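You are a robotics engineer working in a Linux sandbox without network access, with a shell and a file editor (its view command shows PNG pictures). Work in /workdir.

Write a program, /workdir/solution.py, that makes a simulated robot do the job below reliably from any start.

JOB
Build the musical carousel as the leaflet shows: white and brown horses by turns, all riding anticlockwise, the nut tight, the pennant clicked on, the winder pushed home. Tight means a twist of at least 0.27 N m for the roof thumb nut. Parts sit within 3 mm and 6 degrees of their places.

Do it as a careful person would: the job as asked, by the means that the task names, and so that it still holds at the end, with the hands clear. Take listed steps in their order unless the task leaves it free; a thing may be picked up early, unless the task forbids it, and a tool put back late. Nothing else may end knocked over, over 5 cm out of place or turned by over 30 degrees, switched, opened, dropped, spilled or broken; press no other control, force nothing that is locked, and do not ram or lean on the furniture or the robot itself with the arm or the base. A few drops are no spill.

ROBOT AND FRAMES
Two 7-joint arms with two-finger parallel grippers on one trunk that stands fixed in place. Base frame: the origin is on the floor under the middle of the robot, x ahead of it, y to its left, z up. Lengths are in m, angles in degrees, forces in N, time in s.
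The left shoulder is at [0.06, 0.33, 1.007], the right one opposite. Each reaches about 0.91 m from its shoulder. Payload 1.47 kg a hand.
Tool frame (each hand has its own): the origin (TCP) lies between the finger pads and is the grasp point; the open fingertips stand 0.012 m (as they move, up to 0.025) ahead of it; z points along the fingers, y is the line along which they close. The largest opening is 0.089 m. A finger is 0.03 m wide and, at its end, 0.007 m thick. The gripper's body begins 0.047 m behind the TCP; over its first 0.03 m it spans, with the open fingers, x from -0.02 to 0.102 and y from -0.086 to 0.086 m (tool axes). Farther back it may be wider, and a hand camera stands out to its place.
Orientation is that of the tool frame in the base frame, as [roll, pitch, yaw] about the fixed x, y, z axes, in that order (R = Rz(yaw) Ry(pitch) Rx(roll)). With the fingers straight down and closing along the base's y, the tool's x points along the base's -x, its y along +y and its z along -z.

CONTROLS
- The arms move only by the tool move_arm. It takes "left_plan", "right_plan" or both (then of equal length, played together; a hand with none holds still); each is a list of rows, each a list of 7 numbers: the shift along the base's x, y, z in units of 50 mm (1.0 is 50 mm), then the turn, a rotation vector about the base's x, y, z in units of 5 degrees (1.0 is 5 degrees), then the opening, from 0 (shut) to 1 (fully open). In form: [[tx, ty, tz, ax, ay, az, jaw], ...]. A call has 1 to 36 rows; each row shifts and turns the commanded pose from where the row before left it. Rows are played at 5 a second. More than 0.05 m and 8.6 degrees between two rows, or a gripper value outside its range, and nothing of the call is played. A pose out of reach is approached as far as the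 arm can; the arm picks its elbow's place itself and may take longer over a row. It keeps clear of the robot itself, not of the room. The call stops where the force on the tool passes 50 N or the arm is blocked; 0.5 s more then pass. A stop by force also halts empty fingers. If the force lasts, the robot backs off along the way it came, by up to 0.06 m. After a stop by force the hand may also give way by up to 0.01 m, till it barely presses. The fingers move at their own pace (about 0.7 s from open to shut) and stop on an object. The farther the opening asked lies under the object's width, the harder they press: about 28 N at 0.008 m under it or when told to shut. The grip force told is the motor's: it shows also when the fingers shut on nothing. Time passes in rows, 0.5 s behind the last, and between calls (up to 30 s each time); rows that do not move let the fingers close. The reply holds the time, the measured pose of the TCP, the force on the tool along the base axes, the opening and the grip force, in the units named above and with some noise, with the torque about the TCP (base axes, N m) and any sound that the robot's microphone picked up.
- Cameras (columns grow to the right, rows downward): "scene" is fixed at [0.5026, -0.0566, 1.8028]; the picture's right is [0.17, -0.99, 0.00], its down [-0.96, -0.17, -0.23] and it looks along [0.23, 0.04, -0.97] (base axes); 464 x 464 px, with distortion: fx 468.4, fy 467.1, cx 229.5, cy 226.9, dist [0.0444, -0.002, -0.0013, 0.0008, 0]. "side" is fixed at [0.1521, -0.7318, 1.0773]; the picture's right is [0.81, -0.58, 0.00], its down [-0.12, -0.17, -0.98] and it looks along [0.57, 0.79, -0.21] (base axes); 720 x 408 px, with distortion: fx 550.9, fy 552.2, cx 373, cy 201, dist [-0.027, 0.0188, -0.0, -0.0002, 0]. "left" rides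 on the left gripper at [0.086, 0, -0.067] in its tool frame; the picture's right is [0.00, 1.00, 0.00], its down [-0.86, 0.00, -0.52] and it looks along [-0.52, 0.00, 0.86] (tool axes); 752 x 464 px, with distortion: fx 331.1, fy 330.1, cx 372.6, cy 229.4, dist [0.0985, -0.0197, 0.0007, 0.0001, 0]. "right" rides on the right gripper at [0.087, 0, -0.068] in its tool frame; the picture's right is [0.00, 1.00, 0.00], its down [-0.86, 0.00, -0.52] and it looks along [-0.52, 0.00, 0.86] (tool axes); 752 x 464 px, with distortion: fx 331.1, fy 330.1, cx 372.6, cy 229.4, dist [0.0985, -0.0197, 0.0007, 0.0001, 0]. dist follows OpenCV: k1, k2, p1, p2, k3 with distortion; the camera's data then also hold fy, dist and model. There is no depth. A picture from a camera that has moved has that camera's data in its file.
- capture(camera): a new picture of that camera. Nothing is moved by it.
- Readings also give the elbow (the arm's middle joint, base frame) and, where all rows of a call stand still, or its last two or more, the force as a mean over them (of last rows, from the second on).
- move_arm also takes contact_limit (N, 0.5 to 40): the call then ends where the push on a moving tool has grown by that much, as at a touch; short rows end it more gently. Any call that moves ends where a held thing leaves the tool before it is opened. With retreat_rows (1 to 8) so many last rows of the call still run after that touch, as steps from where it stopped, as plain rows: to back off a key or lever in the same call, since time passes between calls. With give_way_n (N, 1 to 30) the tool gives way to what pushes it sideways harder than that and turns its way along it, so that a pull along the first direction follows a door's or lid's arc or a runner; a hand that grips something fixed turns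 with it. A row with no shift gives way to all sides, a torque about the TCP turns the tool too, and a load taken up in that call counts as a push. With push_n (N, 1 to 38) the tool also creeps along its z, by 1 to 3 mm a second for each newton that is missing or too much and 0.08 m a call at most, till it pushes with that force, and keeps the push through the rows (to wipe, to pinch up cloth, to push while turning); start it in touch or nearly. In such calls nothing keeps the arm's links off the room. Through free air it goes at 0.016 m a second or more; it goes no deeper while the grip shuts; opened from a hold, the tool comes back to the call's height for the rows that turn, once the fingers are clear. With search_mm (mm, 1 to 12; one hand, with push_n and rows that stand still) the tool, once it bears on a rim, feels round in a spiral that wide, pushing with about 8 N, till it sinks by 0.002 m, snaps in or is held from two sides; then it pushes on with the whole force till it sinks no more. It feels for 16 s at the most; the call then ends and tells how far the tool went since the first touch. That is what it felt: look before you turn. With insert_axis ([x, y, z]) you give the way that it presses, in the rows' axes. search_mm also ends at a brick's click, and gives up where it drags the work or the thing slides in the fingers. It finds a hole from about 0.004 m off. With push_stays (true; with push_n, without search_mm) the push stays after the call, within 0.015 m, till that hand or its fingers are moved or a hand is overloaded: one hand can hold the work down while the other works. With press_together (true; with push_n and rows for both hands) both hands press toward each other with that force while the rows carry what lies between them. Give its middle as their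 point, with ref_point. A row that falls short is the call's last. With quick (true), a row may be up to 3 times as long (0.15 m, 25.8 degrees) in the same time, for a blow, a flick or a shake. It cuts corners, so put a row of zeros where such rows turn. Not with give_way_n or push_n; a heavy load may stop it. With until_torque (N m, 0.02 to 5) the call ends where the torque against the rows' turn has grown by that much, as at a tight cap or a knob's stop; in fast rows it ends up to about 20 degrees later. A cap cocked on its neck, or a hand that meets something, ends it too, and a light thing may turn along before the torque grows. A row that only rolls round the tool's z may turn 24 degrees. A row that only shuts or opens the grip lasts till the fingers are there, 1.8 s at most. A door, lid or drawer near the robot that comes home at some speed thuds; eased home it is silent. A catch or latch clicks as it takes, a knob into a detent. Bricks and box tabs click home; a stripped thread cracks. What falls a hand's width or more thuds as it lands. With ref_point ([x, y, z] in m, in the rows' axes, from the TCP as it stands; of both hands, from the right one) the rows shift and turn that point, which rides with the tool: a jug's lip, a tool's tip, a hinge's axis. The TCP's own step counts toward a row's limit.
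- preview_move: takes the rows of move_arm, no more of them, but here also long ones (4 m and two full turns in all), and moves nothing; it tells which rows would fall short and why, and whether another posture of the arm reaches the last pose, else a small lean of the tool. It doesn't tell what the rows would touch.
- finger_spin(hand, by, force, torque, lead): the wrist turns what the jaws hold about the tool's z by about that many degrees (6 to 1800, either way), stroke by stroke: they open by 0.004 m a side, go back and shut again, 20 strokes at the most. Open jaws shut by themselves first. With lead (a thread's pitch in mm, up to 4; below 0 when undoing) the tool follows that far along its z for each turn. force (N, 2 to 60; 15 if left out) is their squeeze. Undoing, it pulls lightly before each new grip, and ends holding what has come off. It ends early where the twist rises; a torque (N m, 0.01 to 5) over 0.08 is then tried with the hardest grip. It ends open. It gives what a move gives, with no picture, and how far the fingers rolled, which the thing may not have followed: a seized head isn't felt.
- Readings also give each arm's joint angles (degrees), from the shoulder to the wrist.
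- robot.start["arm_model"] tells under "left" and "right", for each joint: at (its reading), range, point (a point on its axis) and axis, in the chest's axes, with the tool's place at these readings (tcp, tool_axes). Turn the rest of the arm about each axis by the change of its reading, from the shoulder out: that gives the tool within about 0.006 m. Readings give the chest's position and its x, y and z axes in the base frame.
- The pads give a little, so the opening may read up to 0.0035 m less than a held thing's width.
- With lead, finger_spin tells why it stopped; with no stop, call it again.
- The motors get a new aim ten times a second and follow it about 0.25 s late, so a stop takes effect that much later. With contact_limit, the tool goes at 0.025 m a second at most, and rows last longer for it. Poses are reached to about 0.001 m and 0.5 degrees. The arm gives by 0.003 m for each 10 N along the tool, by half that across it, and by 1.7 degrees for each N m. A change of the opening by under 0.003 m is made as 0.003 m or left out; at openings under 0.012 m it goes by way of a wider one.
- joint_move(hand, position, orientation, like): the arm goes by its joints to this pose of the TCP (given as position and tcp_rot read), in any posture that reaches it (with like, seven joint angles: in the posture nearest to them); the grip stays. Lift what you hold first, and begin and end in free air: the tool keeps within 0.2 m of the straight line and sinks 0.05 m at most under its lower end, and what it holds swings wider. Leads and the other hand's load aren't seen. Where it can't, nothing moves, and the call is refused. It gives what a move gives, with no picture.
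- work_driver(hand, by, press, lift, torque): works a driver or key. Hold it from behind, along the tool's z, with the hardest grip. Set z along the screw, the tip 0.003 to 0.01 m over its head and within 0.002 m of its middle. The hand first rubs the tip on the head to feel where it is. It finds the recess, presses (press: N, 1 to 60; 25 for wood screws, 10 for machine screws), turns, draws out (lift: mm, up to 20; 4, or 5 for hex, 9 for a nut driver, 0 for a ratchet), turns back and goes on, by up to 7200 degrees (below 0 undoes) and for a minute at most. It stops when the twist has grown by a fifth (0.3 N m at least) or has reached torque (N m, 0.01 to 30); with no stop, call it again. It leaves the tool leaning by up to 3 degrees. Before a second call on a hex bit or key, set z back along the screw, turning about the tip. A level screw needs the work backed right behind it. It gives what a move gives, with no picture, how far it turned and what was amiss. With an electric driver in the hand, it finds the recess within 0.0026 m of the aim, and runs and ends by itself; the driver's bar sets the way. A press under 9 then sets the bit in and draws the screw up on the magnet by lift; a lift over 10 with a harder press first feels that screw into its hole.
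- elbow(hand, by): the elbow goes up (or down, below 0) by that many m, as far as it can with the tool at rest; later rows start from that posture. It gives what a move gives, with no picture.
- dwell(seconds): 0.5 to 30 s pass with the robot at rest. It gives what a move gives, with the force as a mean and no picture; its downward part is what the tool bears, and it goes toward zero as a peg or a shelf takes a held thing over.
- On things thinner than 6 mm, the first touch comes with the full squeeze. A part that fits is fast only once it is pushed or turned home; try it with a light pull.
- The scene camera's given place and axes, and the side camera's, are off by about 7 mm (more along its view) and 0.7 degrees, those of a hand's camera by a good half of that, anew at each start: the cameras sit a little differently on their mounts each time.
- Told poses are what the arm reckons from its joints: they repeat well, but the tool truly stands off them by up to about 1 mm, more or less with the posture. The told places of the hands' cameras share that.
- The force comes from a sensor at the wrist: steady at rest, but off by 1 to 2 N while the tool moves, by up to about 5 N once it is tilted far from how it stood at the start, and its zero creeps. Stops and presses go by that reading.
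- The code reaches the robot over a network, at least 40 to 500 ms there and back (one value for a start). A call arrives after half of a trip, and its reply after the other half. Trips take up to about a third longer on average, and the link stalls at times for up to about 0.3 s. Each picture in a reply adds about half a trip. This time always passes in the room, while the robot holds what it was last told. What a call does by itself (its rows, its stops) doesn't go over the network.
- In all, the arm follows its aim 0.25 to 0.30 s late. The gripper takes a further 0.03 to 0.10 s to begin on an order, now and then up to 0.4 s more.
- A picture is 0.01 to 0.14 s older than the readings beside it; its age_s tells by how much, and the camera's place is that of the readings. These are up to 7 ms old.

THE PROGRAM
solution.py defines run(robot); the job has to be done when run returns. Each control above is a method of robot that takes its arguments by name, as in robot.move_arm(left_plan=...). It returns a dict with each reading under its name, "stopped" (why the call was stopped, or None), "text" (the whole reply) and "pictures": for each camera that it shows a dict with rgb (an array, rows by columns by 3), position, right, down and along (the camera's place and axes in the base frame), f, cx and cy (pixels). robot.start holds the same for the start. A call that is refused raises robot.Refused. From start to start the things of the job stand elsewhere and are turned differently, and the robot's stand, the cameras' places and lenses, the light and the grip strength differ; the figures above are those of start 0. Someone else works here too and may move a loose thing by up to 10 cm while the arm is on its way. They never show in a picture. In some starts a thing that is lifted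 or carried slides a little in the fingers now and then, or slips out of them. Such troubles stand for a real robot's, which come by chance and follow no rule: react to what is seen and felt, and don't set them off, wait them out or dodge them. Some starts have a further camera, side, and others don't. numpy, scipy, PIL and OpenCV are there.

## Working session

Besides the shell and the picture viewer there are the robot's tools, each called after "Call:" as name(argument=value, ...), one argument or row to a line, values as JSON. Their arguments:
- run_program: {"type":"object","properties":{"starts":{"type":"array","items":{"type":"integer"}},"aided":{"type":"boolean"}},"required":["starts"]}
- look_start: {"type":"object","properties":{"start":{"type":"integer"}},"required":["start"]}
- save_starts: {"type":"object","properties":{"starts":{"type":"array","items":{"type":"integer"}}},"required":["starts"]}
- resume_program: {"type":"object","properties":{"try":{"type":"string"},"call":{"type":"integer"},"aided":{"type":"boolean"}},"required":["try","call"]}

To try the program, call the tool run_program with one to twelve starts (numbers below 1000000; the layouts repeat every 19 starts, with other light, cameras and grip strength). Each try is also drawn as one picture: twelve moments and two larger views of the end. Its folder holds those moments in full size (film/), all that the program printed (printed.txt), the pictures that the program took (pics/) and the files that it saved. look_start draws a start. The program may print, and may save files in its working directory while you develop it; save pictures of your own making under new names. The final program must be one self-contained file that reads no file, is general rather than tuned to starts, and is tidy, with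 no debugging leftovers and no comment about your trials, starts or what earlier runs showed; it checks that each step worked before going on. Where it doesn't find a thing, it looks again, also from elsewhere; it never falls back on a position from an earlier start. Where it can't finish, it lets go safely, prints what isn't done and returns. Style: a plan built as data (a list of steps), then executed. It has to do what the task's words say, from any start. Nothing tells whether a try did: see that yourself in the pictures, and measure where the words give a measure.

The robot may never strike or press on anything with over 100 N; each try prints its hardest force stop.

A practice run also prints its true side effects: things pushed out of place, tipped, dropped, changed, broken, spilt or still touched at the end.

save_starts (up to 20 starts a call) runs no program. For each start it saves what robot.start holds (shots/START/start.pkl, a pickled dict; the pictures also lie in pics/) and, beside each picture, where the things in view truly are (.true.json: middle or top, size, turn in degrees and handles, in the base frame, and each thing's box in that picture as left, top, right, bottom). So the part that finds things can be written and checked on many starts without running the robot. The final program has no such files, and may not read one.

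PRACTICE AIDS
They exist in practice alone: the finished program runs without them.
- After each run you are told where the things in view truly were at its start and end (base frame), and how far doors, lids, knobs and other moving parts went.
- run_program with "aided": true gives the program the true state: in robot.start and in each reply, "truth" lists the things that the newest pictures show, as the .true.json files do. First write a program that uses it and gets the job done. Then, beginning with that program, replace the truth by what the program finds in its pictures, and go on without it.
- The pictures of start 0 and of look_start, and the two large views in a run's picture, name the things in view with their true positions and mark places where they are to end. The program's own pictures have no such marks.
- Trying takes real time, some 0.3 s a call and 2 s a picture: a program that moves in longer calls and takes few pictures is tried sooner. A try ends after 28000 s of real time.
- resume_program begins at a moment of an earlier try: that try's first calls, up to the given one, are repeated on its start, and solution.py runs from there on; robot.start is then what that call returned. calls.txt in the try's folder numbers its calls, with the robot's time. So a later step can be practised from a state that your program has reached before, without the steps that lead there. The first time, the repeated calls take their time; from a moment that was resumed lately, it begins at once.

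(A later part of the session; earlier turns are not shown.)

Call:
run_program(
  starts=[160,161,162,163,164,165,166,167,168,169,170,171],
)

```text
start 160: the program ran to its end; ended at 1784 s after 723 calls; force stops 0; side effects: none; picture: runs/062_start160/film.png
truly, at the start (base frame, m): carousel drum middle [0.712, -0.008, 0.854], turned -90.0 degrees; music movement middle [0.587, 0.158, 0.762], turned -90.0 degrees; drum cover middle [0.781, 0.274, 0.756], turned -90.0 degrees; carousel platform middle [0.621, 0.276, 0.758], turned -90.0 degrees; white carousel horse middle [0.584, -0.144, 0.797], turned -90.0 degrees; brown carousel horse middle [0.584, -0.234, 0.797], turned -90.0 degrees; white carousel horse middle [0.584, -0.324, 0.797], turned -90.0 degrees; brown carousel horse middle [0.649, -0.189, 0.797], turned -90.0 degrees; mirror column middle [0.648, -0.292, 0.792], turned -90.0 degrees; carousel roof middle [0.773, -0.281, 0.769], turned -90.0 degrees; carousel winder middle [0.662, 0.158, 0.764], turned -90.0 degrees; roof thumb nut middle [0.582, 0.083, 0.761], turned -90.0 degrees; carousel pennant middle [0.582, -0.053, 0.768], turned -90.0 degrees; carousel project board middle [0.712, -0.006, 0.751], turned -90.0 degrees
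truly, at the end (base frame, m): carousel drum middle [0.716, -0.003, 0.854], turned -92.0 degrees; music movement middle [0.715, -0.032, 0.774], turned -92.0 degrees; drum cover middle [0.717, -0.002, 0.796], turned -92.0 degrees; carousel platform middle [0.716, -0.002, 0.813], turned -93.0 degrees; white carousel horse middle [0.714, -0.047, 0.856], turned -4.0 degrees; brown carousel horse middle [0.673, -0.002, 0.856], turned -93.0 degrees; white carousel horse middle [0.718, 0.045, 0.856], turned -180.0 degrees; brown carousel horse middle [0.761, -0.002, 0.856], turned 89.0 degrees; mirror column middle [0.717, -0.002, 0.865], turned -93.0 degrees; carousel roof middle [0.717, -0.002, 0.928], turned -91.0 degrees; carousel winder middle [0.714, -0.075, 0.773], turned -92.0 degrees; roof thumb nut middle [0.716, -0.002, 0.961], turned -83.0 degrees; carousel pennant middle [0.716, -0.009, 0.985], turned -92.0 degrees
Once more, since the first white horse sits 0.2 mm and 4.3 degrees off.
Once more, since the winder sits 0.5 mm and 8.4 degrees off.
The carousel is built.

start 161: the program ran to its end; ended at 1370 s after 644 calls; force stops 0; side effects: none; picture: runs/062_start161/film.png
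truly, at the start (base frame, m): carousel drum middle [0.706, -0.008, 0.854], turned -92.0 degrees; music movement middle [0.587, 0.162, 0.762], turned -92.0 degrees; drum cover middle [0.785, 0.271, 0.756], turned -92.0 degrees; carousel platform middle [0.625, 0.279, 0.758], turned -92.0 degrees; white carousel horse middle [0.574, -0.14, 0.797], turned -92.0 degrees; brown carousel horse middle [0.571, -0.23, 0.797], turned -92.0 degrees; white carousel horse middle [0.568, -0.32, 0.797], turned -92.0 degrees; brown carousel horse middle [0.637, -0.187, 0.797], turned -92.0 degrees; mirror column middle [0.633, -0.289, 0.792], turned -92.0 degrees; carousel roof middle [0.758, -0.283, 0.769], turned -92.0 degrees; carousel winder middle [0.662, 0.159, 0.764], turned -92.0 degrees; roof thumb nut middle [0.579, 0.087, 0.761], turned -92.0 degrees; carousel pennant middle [0.575, -0.049, 0.768], turned -92.0 degrees; carousel project board middle [0.706, -0.007, 0.751], turned -92.0 degrees
truly, at the end (base frame, m): carousel drum middle [0.711, -0.001, 0.854], turned -94.0 degrees; music movement middle [0.709, -0.029, 0.774], turned -95.0 degrees; drum cover middle [0.711, 0.0, 0.796], turned -93.0 degrees; carousel platform middle [0.711, 0.0, 0.813], turned -96.0 degrees; white carousel horse middle [0.708, -0.045, 0.856], turned -6.0 degrees; brown carousel horse middle [0.666, 0.005, 0.856], turned -94.0 degrees; white carousel horse middle [0.716, 0.045, 0.856], turned 174.0 degrees; brown carousel horse middle [0.758, -0.005, 0.856], turned 84.0 degrees; mirror column middle [0.711, 0.0, 0.865], turned -94.0 degrees; carousel roof middle [0.711, 0.0, 0.928], turned -94.0 degrees; carousel winder middle [0.705, -0.073, 0.773], turned -94.0 degrees; roof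 thumb nut middle [0.711, 0.0, 0.961], turned -84.0 degrees; carousel pennant middle [0.711, -0.006, 0.985], turned -94.0 degrees
Once more, since the first white horse sits 1.1 mm and 4.3 degrees off.
The carousel is built.

start 162: the program ran to its end; ended at 1328 s after 606 calls; force stops 0; side effects: none; picture: runs/062_start162/film.png
truly, at the start (base frame, m): carousel drum middle [0.708, 0.017, 0.854], turned -90.0 degrees; music movement middle [0.581, 0.182, 0.762], turned -90.0 degrees; drum cover middle [0.775, 0.299, 0.756], turned -90.0 degrees; carousel platform middle [0.615, 0.301, 0.758], turned -90.0 degrees; white carousel horse middle [0.58, -0.12, 0.797], turned -90.0 degrees; brown carousel horse middle [0.581, -0.21, 0.797], turned -90.0 degrees; white carousel horse middle [0.582, -0.3, 0.797], turned -90.0 degrees; brown carousel horse middle [0.646, -0.164, 0.797], turned -90.0 degrees; mirror column middle [0.645, -0.267, 0.792], turned -90.0 degrees; carousel roof middle [0.77, -0.256, 0.769], turned -90.0 degrees; carousel winder middle [0.656, 0.183, 0.764], turned -90.0 degrees; roof thumb nut middle [0.577, 0.107, 0.761], turned -90.0 degrees; carousel pennant middle [0.578, -0.029, 0.768], turned -90.0 degrees
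truly, at the end (base frame, m): carousel drum middle [0.709, 0.02, 0.854], turned -90.0 degrees; music movement middle [0.709, -0.008, 0.774], turned -90.0 degrees; drum cover middle [0.709, 0.022, 0.796], turned -90.0 degrees; carousel platform middle [0.709, 0.022, 0.813], turned -91.0 degrees; white carousel horse middle [0.71, -0.024, 0.856], turned 0.0 degrees; brown carousel horse middle [0.662, 0.021, 0.856], turned -95.0 degrees; white carousel horse middle [0.707, 0.067, 0.856], turned 180.0 degrees; brown carousel horse middle [0.754, 0.024, 0.856], turned 89.0 degrees; mirror column middle [0.709, 0.022, 0.865], turned -90.0 degrees; carousel roof middle [0.709, 0.022, 0.928], turned -89.0 degrees; carousel winder middle [0.709, -0.052, 0.773], turned -90.0 degrees; roof thumb nut middle [0.709, 0.022, 0.961], turned -75.0 degrees; carousel pennant middle [0.709, 0.015, 0.985], turned -88.0 degrees
The carousel is built.

start 163: the program ran to its end; ended at 1216 s after 603 calls; force stops 0; side effects: none; picture: runs/062_start163/film.png
truly, at the start (base frame, m): carousel drum middle [0.71, -0.002, 0.854], turned -90.0 degrees; music movement middle [0.585, 0.165, 0.762], turned -90.0 degrees; drum cover middle [0.78, 0.28, 0.756], turned -90.0 degrees; carousel platform middle [0.62, 0.283, 0.758], turned -90.0 degrees; white carousel horse middle [0.581, -0.137, 0.797], turned -90.0 degrees; brown carousel horse middle [0.581, -0.227, 0.797], turned -90.0 degrees; white carousel horse middle [0.581, -0.317, 0.797], turned -90.0 degrees; brown carousel horse middle [0.646, -0.182, 0.797], turned -90.0 degrees; mirror column middle [0.645, -0.285, 0.792], turned -90.0 degrees; carousel roof middle [0.77, -0.275, 0.769], turned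 -90.0 degrees; carousel winder middle [0.66, 0.164, 0.764], turned -90.0 degrees; roof thumb nut middle [0.58, 0.09, 0.761], turned -90.0 degrees; carousel pennant middle [0.58, -0.047, 0.768], turned -90.0 degrees; carousel project board middle [0.71, 0.0, 0.751], turned -90.0 degrees
truly, at the end (base frame, m): carousel drum middle [0.712, 0.0, 0.854], turned -92.0 degrees; music movement middle [0.711, -0.029, 0.774], turned -93.0 degrees; drum cover middle [0.712, 0.001, 0.796], turned -92.0 degrees; carousel platform middle [0.712, 0.001, 0.813], turned -93.0 degrees; white carousel horse middle [0.711, -0.043, 0.856], turned -3.0 degrees; brown carousel horse middle [0.665, 0.002, 0.856], turned -93.0 degrees; white carousel horse middle [0.712, 0.045, 0.856], turned 179.0 degrees; brown carousel horse middle [0.758, 0.0, 0.856], turned 84.0 degrees; mirror column middle [0.712, 0.001, 0.865], turned -92.0 degrees; carousel roof middle [0.712, 0.001, 0.928], turned -91.0 degrees; carousel winder middle [0.709, -0.072, 0.773], turned -92.0 degrees; roof thumb nut middle [0.712, 0.001, 0.961], turned -78.0 degrees; carousel pennant middle [0.711, -0.006, 0.985], turned -92.0 degrees
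The carousel is built.

start 164: the program ran to its end; ended at 1406 s after 614 calls; force stops 0; side effects: none; picture: runs/062_start164/film.png
truly, at the start (base frame, m): carousel drum middle [0.709, 0.016, 0.854], turned -90.0 degrees; music movement middle [0.584, 0.183, 0.762], turned -90.0 degrees; drum cover middle [0.779, 0.298, 0.756], turned -90.0 degrees; carousel platform middle [0.619, 0.301, 0.758], turned -90.0 degrees; white carousel horse middle [0.581, -0.12, 0.797], turned -90.0 degrees; brown carousel horse middle [0.581, -0.21, 0.797], turned -90.0 degrees; white carousel horse middle [0.581, -0.3, 0.797], turned -90.0 degrees; brown carousel horse middle [0.646, -0.164, 0.797], turned -90.0 degrees; mirror column middle [0.645, -0.267, 0.792], turned -90.0 degrees; carousel roof middle [0.77, -0.257, 0.769], turned -90.0 degrees; carousel winder middle [0.659, 0.182, 0.764], turned -90.0 degrees; roof thumb nut middle [0.579, 0.108, 0.761], turned -90.0 degrees; carousel pennant middle [0.579, -0.029, 0.768], turned -90.0 degrees; carousel project board middle [0.709, 0.018, 0.751], turned -90.0 degrees
truly, at the end (base frame, m): carousel drum middle [0.712, 0.024, 0.854], turned -91.0 degrees; music movement middle [0.712, -0.005, 0.774], turned -92.0 degrees; drum cover middle [0.712, 0.025, 0.796], turned -91.0 degrees; carousel platform middle [0.712, 0.025, 0.813], turned -93.0 degrees; white carousel horse middle [0.712, -0.019, 0.856], turned -3.0 degrees; brown carousel horse middle [0.758, 0.024, 0.856], turned 85.0 degrees; white carousel horse middle [0.712, 0.07, 0.856], turned 179.0 degrees; brown carousel horse middle [0.667, 0.025, 0.856], turned -94.0 degrees; mirror column middle [0.712, 0.025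, 0.865], turned -91.0 degrees; carousel roof middle [0.712, 0.025, 0.928], turned -91.0 degrees; carousel winder middle [0.711, -0.048, 0.773], turned -91.0 degrees; roof thumb nut middle [0.712, 0.025, 0.961], turned -78.0 degrees; carousel pennant middle [0.712, 0.018, 0.985], turned -92.0 degrees
The carousel is built.

start 165: the program ran to its end; ended at 1879 s after 810 calls; force stops 0; side effects: none; picture: runs/062_start165/film.png
truly, at the start (base frame, m): carousel drum middle [0.71, -0.002, 0.854], turned -90.0 degrees; music movement middle [0.585, 0.165, 0.762], turned -90.0 degrees; drum cover middle [0.78, 0.28, 0.756], turned -90.0 degrees; carousel platform middle [0.62, 0.283, 0.758], turned -90.0 degrees; white carousel horse middle [0.581, -0.137, 0.797], turned -90.0 degrees; brown carousel horse middle [0.581, -0.227, 0.797], turned -90.0 degrees; white carousel horse middle [0.581, -0.317, 0.797], turned -90.0 degrees; brown carousel horse middle [0.646, -0.182, 0.797], turned -90.0 degrees; mirror column middle [0.645, -0.285, 0.792], turned -90.0 degrees; carousel roof middle [0.77, -0.275, 0.769], turned -90.0 degrees; carousel winder middle [0.66, 0.164, 0.764], turned -90.0 degrees; roof thumb nut middle [0.58, 0.09, 0.761], turned -90.0 degrees; carousel pennant middle [0.58, -0.047, 0.768], turned -90.0 degrees; carousel project board middle [0.71, 0.0, 0.751], turned -90.0 degrees
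truly, at the end (base frame, m): carousel drum middle [0.713, 0.003, 0.854], turned -91.0 degrees; music movement middle [0.713, -0.025, 0.774], turned -92.0 degrees; drum cover middle [0.713, 0.005, 0.796], turned -90.0 degrees; carousel platform middle [0.713, 0.005, 0.813], turned -92.0 degrees; white carousel horse middle [0.714, -0.041, 0.856], turned -2.0 degrees; brown carousel horse middle [0.758, 0.005, 0.856], turned 89.0 degrees; white carousel horse middle [0.713, 0.048, 0.856], turned -179.0 degrees; brown carousel horse middle [0.67, 0.005, 0.856], turned -91.0 degrees; mirror column middle [0.714, 0.005, 0.865], turned -94.0 degrees; carousel roof middle [0.714, 0.004, 0.928], turned -92.0 degrees; carousel winder middle [0.712, -0.069, 0.773], turned -91.0 degrees; roof thumb nut middle [0.714, 0.005, 0.961], turned -83.0 degrees; carousel pennant middle [0.713, -0.002, 0.985], turned -92.0 degrees
Once more, since the cover slipped out of the fingers.
Once more, since the first white horse sits 0.5 mm and 4.5 degrees off.
Once more, since the column slipped out of the fingers.
Once more, since the column slipped out of the fingers.
The carousel is built.

start 166: the program ran to its end; ended at 1765 s after 706 calls; force stops 0; side effects: none; picture: runs/062_start166/film.png
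truly, at the start (base frame, m): carousel drum middle [0.71, 0.014, 0.854], turned -91.0 degrees; music movement middle [0.588, 0.183, 0.762], turned -91.0 degrees; drum cover middle [0.785, 0.294, 0.756], turned -91.0 degrees; carousel platform middle [0.625, 0.3, 0.758], turned -91.0 degrees; white carousel horse middle [0.579, -0.12, 0.797], turned -91.0 degrees; brown carousel horse middle [0.577, -0.21, 0.797], turned -91.0 degrees; white carousel horse middle [0.575, -0.3, 0.797], turned -91.0 degrees; brown carousel horse middle [0.643, -0.166, 0.797], turned -91.0 degrees; mirror column middle [0.64, -0.268, 0.792], turned -91.0 degrees; carousel roof middle [0.765, -0.261, 0.769], turned -91.0 degrees; carousel winder middle [0.663, 0.181, 0.764], turned -91.0 degrees; roof thumb nut middle [0.582, 0.108, 0.761], turned -91.0 degrees; carousel pennant middle [0.579, -0.029, 0.768], turned -91.0 degrees; carousel project board middle [0.71, 0.015, 0.751], turned -91.0 degrees
truly, at the end (base frame, m): carousel drum middle [0.713, 0.018, 0.854], turned -91.0 degrees; music movement middle [0.712, -0.011, 0.774], turned -91.0 degrees; drum cover middle [0.712, 0.02, 0.796], turned -93.0 degrees; carousel platform middle [0.712, 0.019, 0.813], turned -92.0 degrees; white carousel horse middle [0.713, -0.026, 0.856], turned -2.0 degrees; brown carousel horse middle [0.667, 0.019, 0.856], turned -93.0 degrees; white carousel horse middle [0.712, 0.064, 0.856], turned -179.0 degrees; brown carousel horse middle [0.757, 0.02, 0.856], turned 87.0 degrees; mirror column middle [0.712, 0.019, 0.865], turned -92.0 degrees; carousel roof middle [0.712, 0.019, 0.928], turned -91.0 degrees; carousel winder middle [0.711, -0.054, 0.773], turned -91.0 degrees; roof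 thumb nut middle [0.713, 0.019, 0.961], turned -84.0 degrees; carousel pennant middle [0.713, 0.012, 0.985], turned -90.0 degrees
Once more, since the cover sticks short of its seat.
The carousel is built.

start 167: the program ran to its end; ended at 1379 s after 670 calls; force stops 0; side effects: none; picture: runs/062_start167/film.png
truly, at the start (base frame, m): carousel drum middle [0.705, -0.013, 0.854], turned -92.0 degrees; music movement middle [0.585, 0.157, 0.762], turned -92.0 degrees; drum cover middle [0.783, 0.266, 0.756], turned -92.0 degrees; carousel platform middle [0.624, 0.274, 0.758], turned -92.0 degrees; white carousel horse middle [0.572, -0.145, 0.797], turned -92.0 degrees; brown carousel horse middle [0.57, -0.235, 0.797], turned -92.0 degrees; white carousel horse middle [0.567, -0.325, 0.797], turned -92.0 degrees; brown carousel horse middle [0.636, -0.192, 0.797], turned -92.0 degrees; mirror column middle [0.631, -0.294, 0.792], turned -92.0 degrees; carousel roof middle [0.757, -0.288, 0.769], turned -92.0 degrees; carousel winder middle [0.66, 0.154, 0.764], turned -92.0 degrees; roof thumb nut middle [0.578, 0.082, 0.761], turned -92.0 degrees; carousel pennant middle [0.574, -0.054, 0.768], turned -92.0 degrees
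truly, at the end (base frame, m): carousel drum middle [0.707, -0.004, 0.854], turned -93.0 degrees; music movement middle [0.706, -0.032, 0.774], turned -94.0 degrees; drum cover middle [0.707, -0.002, 0.796], turned -92.0 degrees; carousel platform middle [0.707, -0.002, 0.813], turned -94.0 degrees; white carousel horse middle [0.706, -0.047, 0.856], turned -4.0 degrees; brown carousel horse middle [0.661, -0.001, 0.856], turned -92.0 degrees; white carousel horse middle [0.707, 0.043, 0.856], turned 179.0 degrees; brown carousel horse middle [0.751, -0.003, 0.856], turned 86.0 degrees; mirror column middle [0.707, -0.002, 0.865], turned -92.0 degrees; carousel roof middle [0.707, -0.002, 0.928], turned -93.0 degrees; carousel winder middle [0.703, -0.076, 0.773], turned -93.0 degrees; roof thumb nut middle [0.707, -0.002, 0.961], turned -85.0 degrees; carousel pennant middle [0.707, -0.009, 0.985], turned -94.0 degrees
Once more, since the roof isn't where it was.
The carousel is built.

start 168: the program ran to its end; ended at 1538 s after 696 calls; force stops 0; side effects: none; picture: runs/062_start168/film.png
truly, at the start (base frame, m): carousel drum middle [0.714, 0.016, 0.854], turned -90.0 degrees; music movement middle [0.59, 0.183, 0.762], turned -90.0 degrees; drum cover middle [0.785, 0.297, 0.756], turned -90.0 degrees; carousel platform middle [0.625, 0.301, 0.758], turned -90.0 degrees; white carousel horse middle [0.586, -0.12, 0.797], turned -90.0 degrees; brown carousel horse middle [0.586, -0.21, 0.797], turned -90.0 degrees; white carousel horse middle [0.585, -0.3, 0.797], turned -90.0 degrees; brown carousel horse middle [0.65, -0.165, 0.797], turned -90.0 degrees; mirror column middle [0.649, -0.268, 0.792], turned -90.0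 degrees; carousel roof middle [0.774, -0.258, 0.769], turned -90.0 degrees; carousel winder middle [0.665, 0.182, 0.764], turned -90.0 degrees; roof thumb nut middle [0.584, 0.108, 0.761], turned -90.0 degrees; carousel pennant middle [0.584, -0.029, 0.768], turned -90.0 degrees; carousel project board middle [0.714, 0.017, 0.751], turned -90.0 degrees
truly, at the end (base frame, m): carousel drum middle [0.718, 0.02, 0.854], turned -92.0 degrees; music movement middle [0.717, -0.008, 0.774], turned -93.0 degrees; drum cover middle [0.718, 0.022, 0.796], turned -92.0 degrees; carousel platform middle [0.718, 0.022, 0.813], turned -93.0 degrees; white carousel horse middle [0.717, -0.023, 0.856], turned -4.0 degrees; brown carousel horse middle [0.761, 0.021, 0.856], turned 86.0 degrees; white carousel horse middle [0.718, 0.067, 0.856], turned 179.0 degrees; brown carousel horse middle [0.674, 0.022, 0.856], turned -95.0 degrees; mirror column middle [0.718, 0.022, 0.865], turned -92.0 degrees; carousel roof middle [0.718, 0.022, 0.928], turned -92.0 degrees; carousel winder middle [0.716, -0.052, 0.773], turned -92.0 degrees; roof thumb nut middle [0.718, 0.022, 0.961], turned -83.0 degrees; carousel pennant middle [0.718, 0.015, 0.985], turned -91.0 degrees
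The carousel is built.

start 169: the program ran to its end; ended at 1373 s after 681 calls; force stops 0; side effects: none; picture: runs/062_start169/film.png
truly, at the start (base frame, m): carousel drum middle [0.701, 0.003, 0.854], turned -92.0 degrees; music movement middle [0.58, 0.173, 0.762], turned -92.0 degrees; drum cover middle [0.778, 0.282, 0.756], turned -92.0 degrees; carousel platform middle [0.618, 0.29, 0.758], turned -92.0 degrees; white carousel horse middle [0.569, -0.129, 0.797], turned -92.0 degrees; brown carousel horse middle [0.566, -0.219, 0.797], turned -92.0 degrees; white carousel horse middle [0.564, -0.309, 0.797], turned -92.0 degrees; brown carousel horse middle [0.632, -0.176, 0.797], turned -92.0 degrees; mirror column middle [0.628, -0.279, 0.792], turned -92.0 degrees; carousel roof middle [0.753, -0.272, 0.769], turned -92.0 degrees; carousel winder middle [0.655, 0.17, 0.764], turned -92.0 degrees; roof thumb nut middle [0.573, 0.098, 0.761], turned -92.0 degrees; carousel pennant middle [0.57, -0.039, 0.768], turned -92.0 degrees; carousel project board middle [0.701, 0.004, 0.751], turned -92.0 degrees
truly, at the end (base frame, m): carousel drum middle [0.704, 0.009, 0.854], turned -93.0 degrees; music movement middle [0.703, -0.019, 0.774], turned -94.0 degrees; drum cover middle [0.705, 0.011, 0.796], turned -93.0 degrees; carousel platform middle [0.705, 0.011, 0.813], turned -94.0 degrees; white carousel horse middle [0.708, 0.056, 0.856], turned 179.0 degrees; brown carousel horse middle [0.749, 0.01, 0.856], turned 85.0 degrees; white carousel horse middle [0.703, -0.034, 0.856], turned -5.0 degrees; brown carousel horse middle [0.66, 0.012, 0.856], turned -95.0 degrees; mirror column middle [0.705, 0.011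, 0.865], turned -91.0 degrees; carousel roof middle [0.705, 0.011, 0.928], turned -94.0 degrees; carousel winder middle [0.7, -0.063, 0.773], turned -93.0 degrees; roof thumb nut middle [0.704, 0.011, 0.961], turned -86.0 degrees; carousel pennant middle [0.704, 0.004, 0.985], turned -95.0 degrees
The carousel is built.

start 170: the program ran to its end; ended at 1323 s after 666 calls; force stops 0; side effects: none; picture: runs/062_start170/film.png
truly, at the start (base frame, m): carousel drum middle [0.704, 0.007, 0.854], turned -91.0 degrees; music movement middle [0.583, 0.176, 0.762], turned -91.0 degrees; drum cover middle [0.781, 0.287, 0.756], turned -91.0 degrees; carousel platform middle [0.621, 0.294, 0.758], turned -91.0 degrees; white carousel horse middle [0.573, -0.126, 0.797], turned -91.0 degrees; brown carousel horse middle [0.571, -0.216, 0.797], turned -91.0 degrees; white carousel horse middle [0.568, -0.306, 0.797], turned -91.0 degrees; brown carousel horse middle [0.636, -0.172, 0.797], turned -91.0 degrees; mirror column middle [0.633, -0.275, 0.792], turned -91.0 degrees; carousel roof middle [0.758, -0.268, 0.769], turned -91.0 degrees; carousel winder middle [0.658, 0.174, 0.764], turned -91.0 degrees; roof thumb nut middle [0.576, 0.102, 0.761], turned -91.0 degrees; carousel pennant middle [0.573, -0.035, 0.768], turned -91.0 degrees; carousel project board middle [0.704, 0.009, 0.751], turned -91.0 degrees
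truly, at the end (base frame, m): carousel drum middle [0.706, 0.017, 0.854], turned -91.0 degrees; music movement middle [0.706, -0.011, 0.774], turned -92.0 degrees; drum cover middle [0.706, 0.019, 0.796], turned -90.0 degrees; carousel platform middle [0.706, 0.019, 0.813], turned -92.0 degrees; white carousel horse middle [0.706, -0.026, 0.856], turned -3.0 degrees; brown carousel horse middle [0.659, 0.019, 0.856], turned -93.0 degrees; white carousel horse middle [0.706, 0.063, 0.856], turned 177.0 degrees; brown carousel horse middle [0.751, 0.019, 0.856], turned 87.0 degrees; mirror column middle [0.706, 0.019, 0.865], turned -91.0 degrees; carousel roof middle [0.706, 0.019, 0.928], turned -91.0 degrees; carousel winder middle [0.705, -0.055, 0.773], turned -91.0 degrees; roof thumb nut middle [0.706, 0.019, 0.961], turned -83.0 degrees; carousel pennant middle [0.706, 0.012, 0.985], turned -92.0 degrees
Once more, since the first white horse sits 0.7 mm and 5.0 degrees off.
The carousel is built.

start 171: the program ran to its end; ended at 1404 s after 727 calls; force stops 0; side effects: none; picture: runs/062_start171/film.png
truly, at the start (base frame, m): carousel drum middle [0.704, -0.012, 0.854], turned -91.0 degrees; music movement middle [0.582, 0.157, 0.762], turned -91.0 degrees; drum cover middle [0.779, 0.268, 0.756], turned -91.0 degrees; carousel platform middle [0.62, 0.274, 0.758], turned -91.0 degrees; white carousel horse middle [0.573, -0.146, 0.797], turned -91.0 degrees; brown carousel horse middle [0.572, -0.236, 0.797], turned -91.0 degrees; white carousel horse middle [0.57, -0.326, 0.797], turned -91.0 degrees; brown carousel horse middle [0.637, -0.192, 0.797], turned -91.0 degrees; mirror column middle [0.634, -0.295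, 0.792], turned -91.0 degrees; carousel roof middle [0.759, -0.287, 0.769], turned -91.0 degrees; carousel winder middle [0.657, 0.155, 0.764], turned -91.0 degrees; roof thumb nut middle [0.576, 0.082, 0.761], turned -91.0 degrees; carousel pennant middle [0.573, -0.055, 0.768], turned -91.0 degrees; carousel project board middle [0.704, -0.011, 0.751], turned -91.0 degrees
truly, at the end (base frame, m): carousel drum middle [0.705, -0.01, 0.854], turned -92.0 degrees; music movement middle [0.704, -0.038, 0.774], turned -93.0 degrees; drum cover middle [0.705, -0.009, 0.796], turned -91.0 degrees; carousel platform middle [0.705, -0.008, 0.813], turned -94.0 degrees; white carousel horse middle [0.704, -0.053, 0.856], turned -4.0 degrees; brown carousel horse middle [0.66, -0.007, 0.856], turned -94.0 degrees; white carousel horse middle [0.706, 0.037, 0.856], turned 178.0 degrees; brown carousel horse middle [0.748, -0.01, 0.856], turned 87.0 degrees; mirror column middle [0.705, -0.009, 0.865], turned -92.0 degrees; carousel roof middle [0.705, -0.009, 0.928], turned -92.0 degrees; carousel winder middle [0.702, -0.082, 0.773], turned -92.0 degrees; roof thumb nut middle [0.705, -0.008, 0.961], turned -83.0 degrees; carousel pennant middle [0.705, -0.015, 0.985], turned -93.0 degrees
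Once more, since the first white horse sits 1.2 mm and 4.0 degrees off.
The carousel is built.
```

```bash
cd /workdir; cmp solution.py old/final_062.py && cmp solution.py runs/062_start171/solution.py && echo same; python - <<'E'
from PIL import Image
import glob
S=Image.new('RGB',(4*376,3*232))
for i,s in enumerate(range(160,172)):
    f=sorted(glob.glob(f'runs/062_start{s}/pics/*_left.png'),key=lambda f:int(f.split('/')[-1].split('_')[0]))[-1]
    S.paste(Image.open(f).convert('RGB').rotate(180).resize((376,232)),((i%4)*376,(i//4)*232))
S.save('v/end62.png')
E
grep -n "open(\|pickle\|np.load\|imread" solution.py; head -30 solution.py
```

```text
same
1656:        laying, lying = self.in_the_open(), self.part.pose
1713:    def in_the_open(self):
"""Builds the musical carousel.

The kit's parts are described as simple solids.  Their poses are found by fitting
the outlines of these solids to the pictures, first on the board, then in the hand
and at last in their places.  PLAN lists the steps; run() carries them out.
"""
from contextlib import suppress
from copy import copy
from dataclasses import dataclass, replace
from functools import cached_property, lru_cache
from itertools import islice, product
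from typing import Callable

import cv2
import numpy as np
from scipy.ndimage import gaussian_filter, gaussian_filter1d, maximum_filter1d
from scipy.sparse.csgraph import dijkstra
from scipy.spatial import ConvexHull, KDTree
from scipy.spatial.transform import Rotation

MM = 0.001
UP = np.array([0.0, 0.0, 1.0])


# ---------------------------------------------------------------- poses (4 x 4)

def shift(x=0.0, y=0.0, z=0.0):
    pose = np.eye(4)
    pose[:3, 3] = x, y, z
    return pose
```

View /workdir/runs/062_start165/film.png

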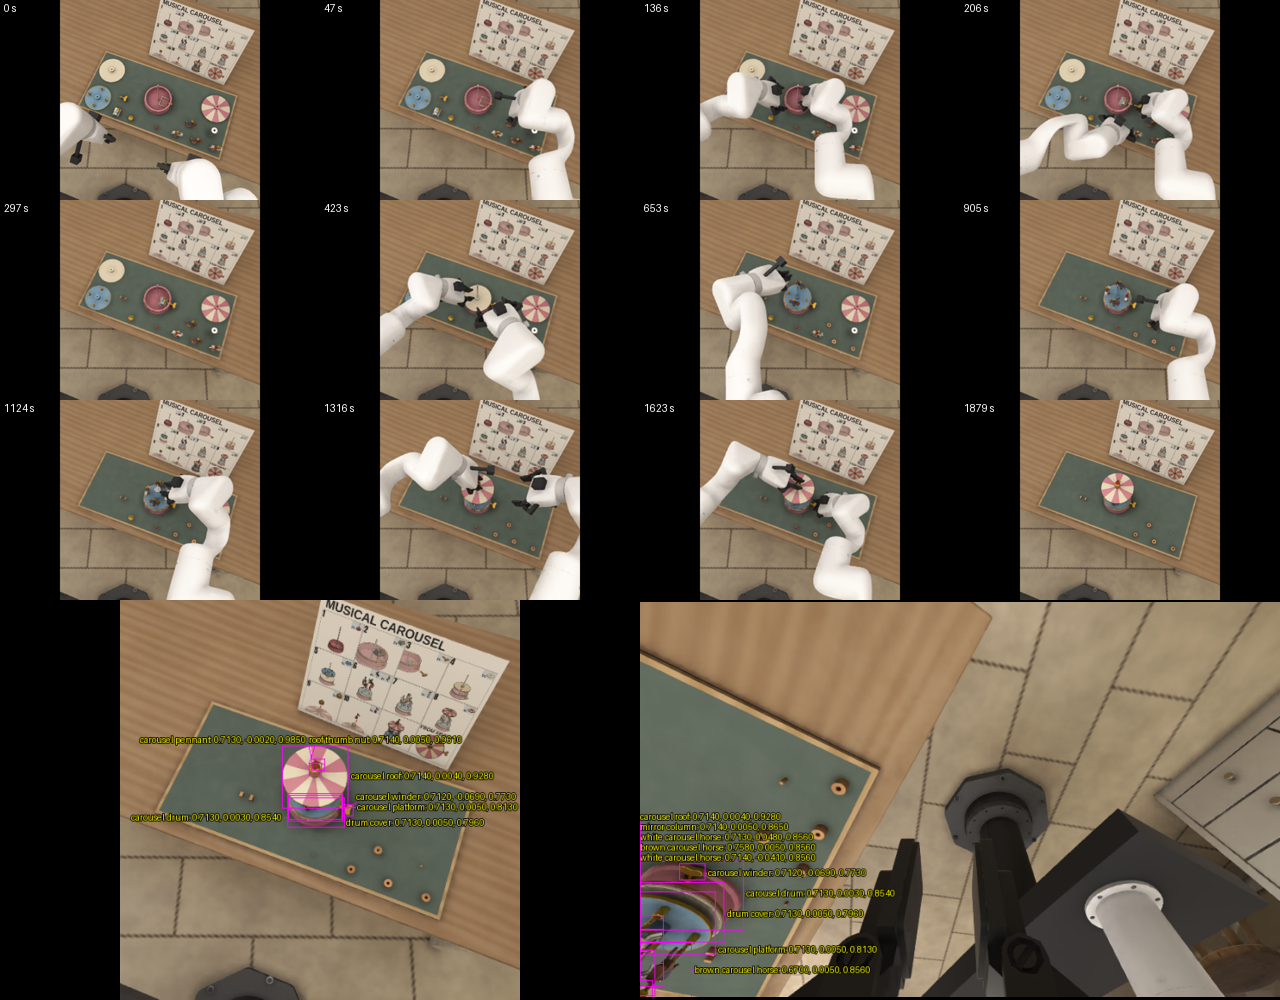

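View /workdir/v/end62.png

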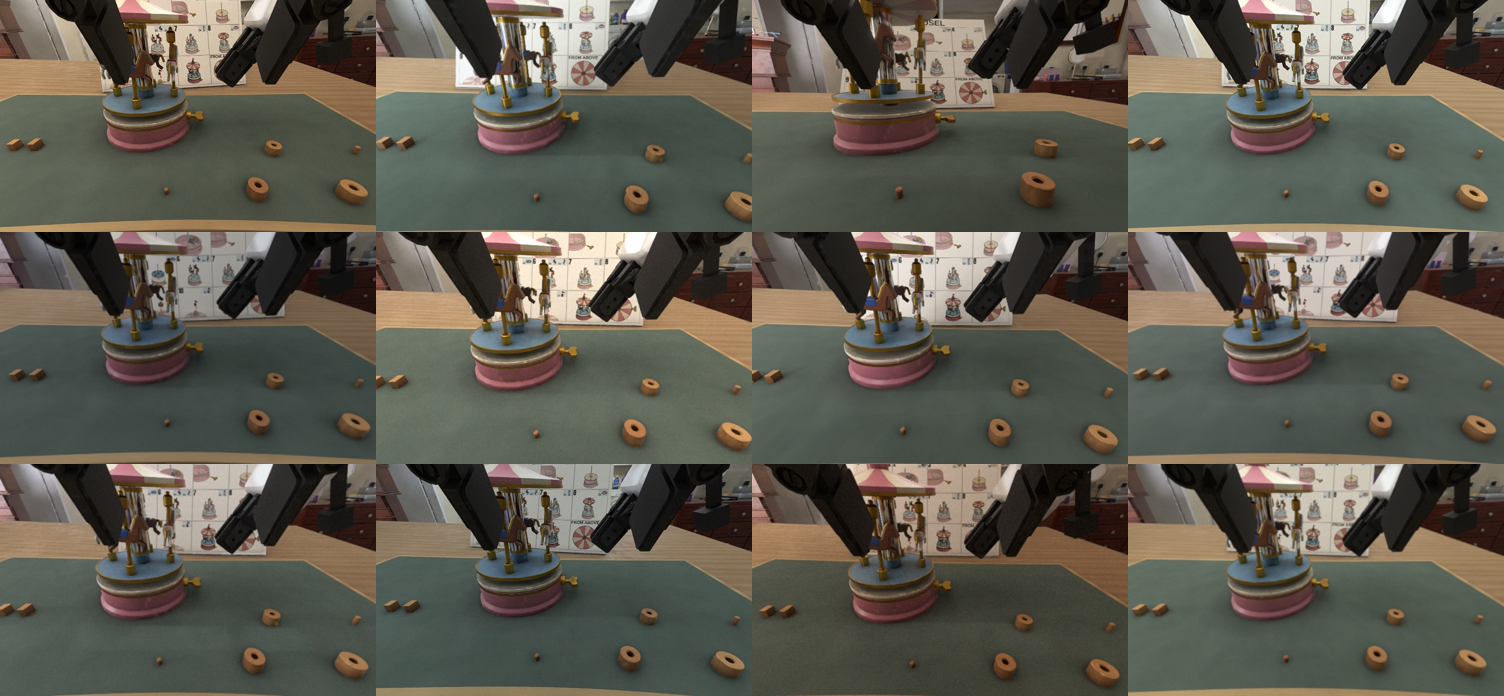

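```bash
cd /workdir && cmp solution.py old/final_062.py && echo same && python3 -m py_compile solution.py && wc -l solution.py && grep -nE "open\(|pickle|np\.load|imread|imwrite|truth|\.save\(" solution.py | head -20; ls -d */ | head -30
```

```text
same
2260 solution.py
1656:        laying, lying = self.in_the_open(), self.part.pose
1713:    def in_the_open(self):
__pycache__/
exp/
old/
pics/
runs/
shots/
src/
start0/
v/
```

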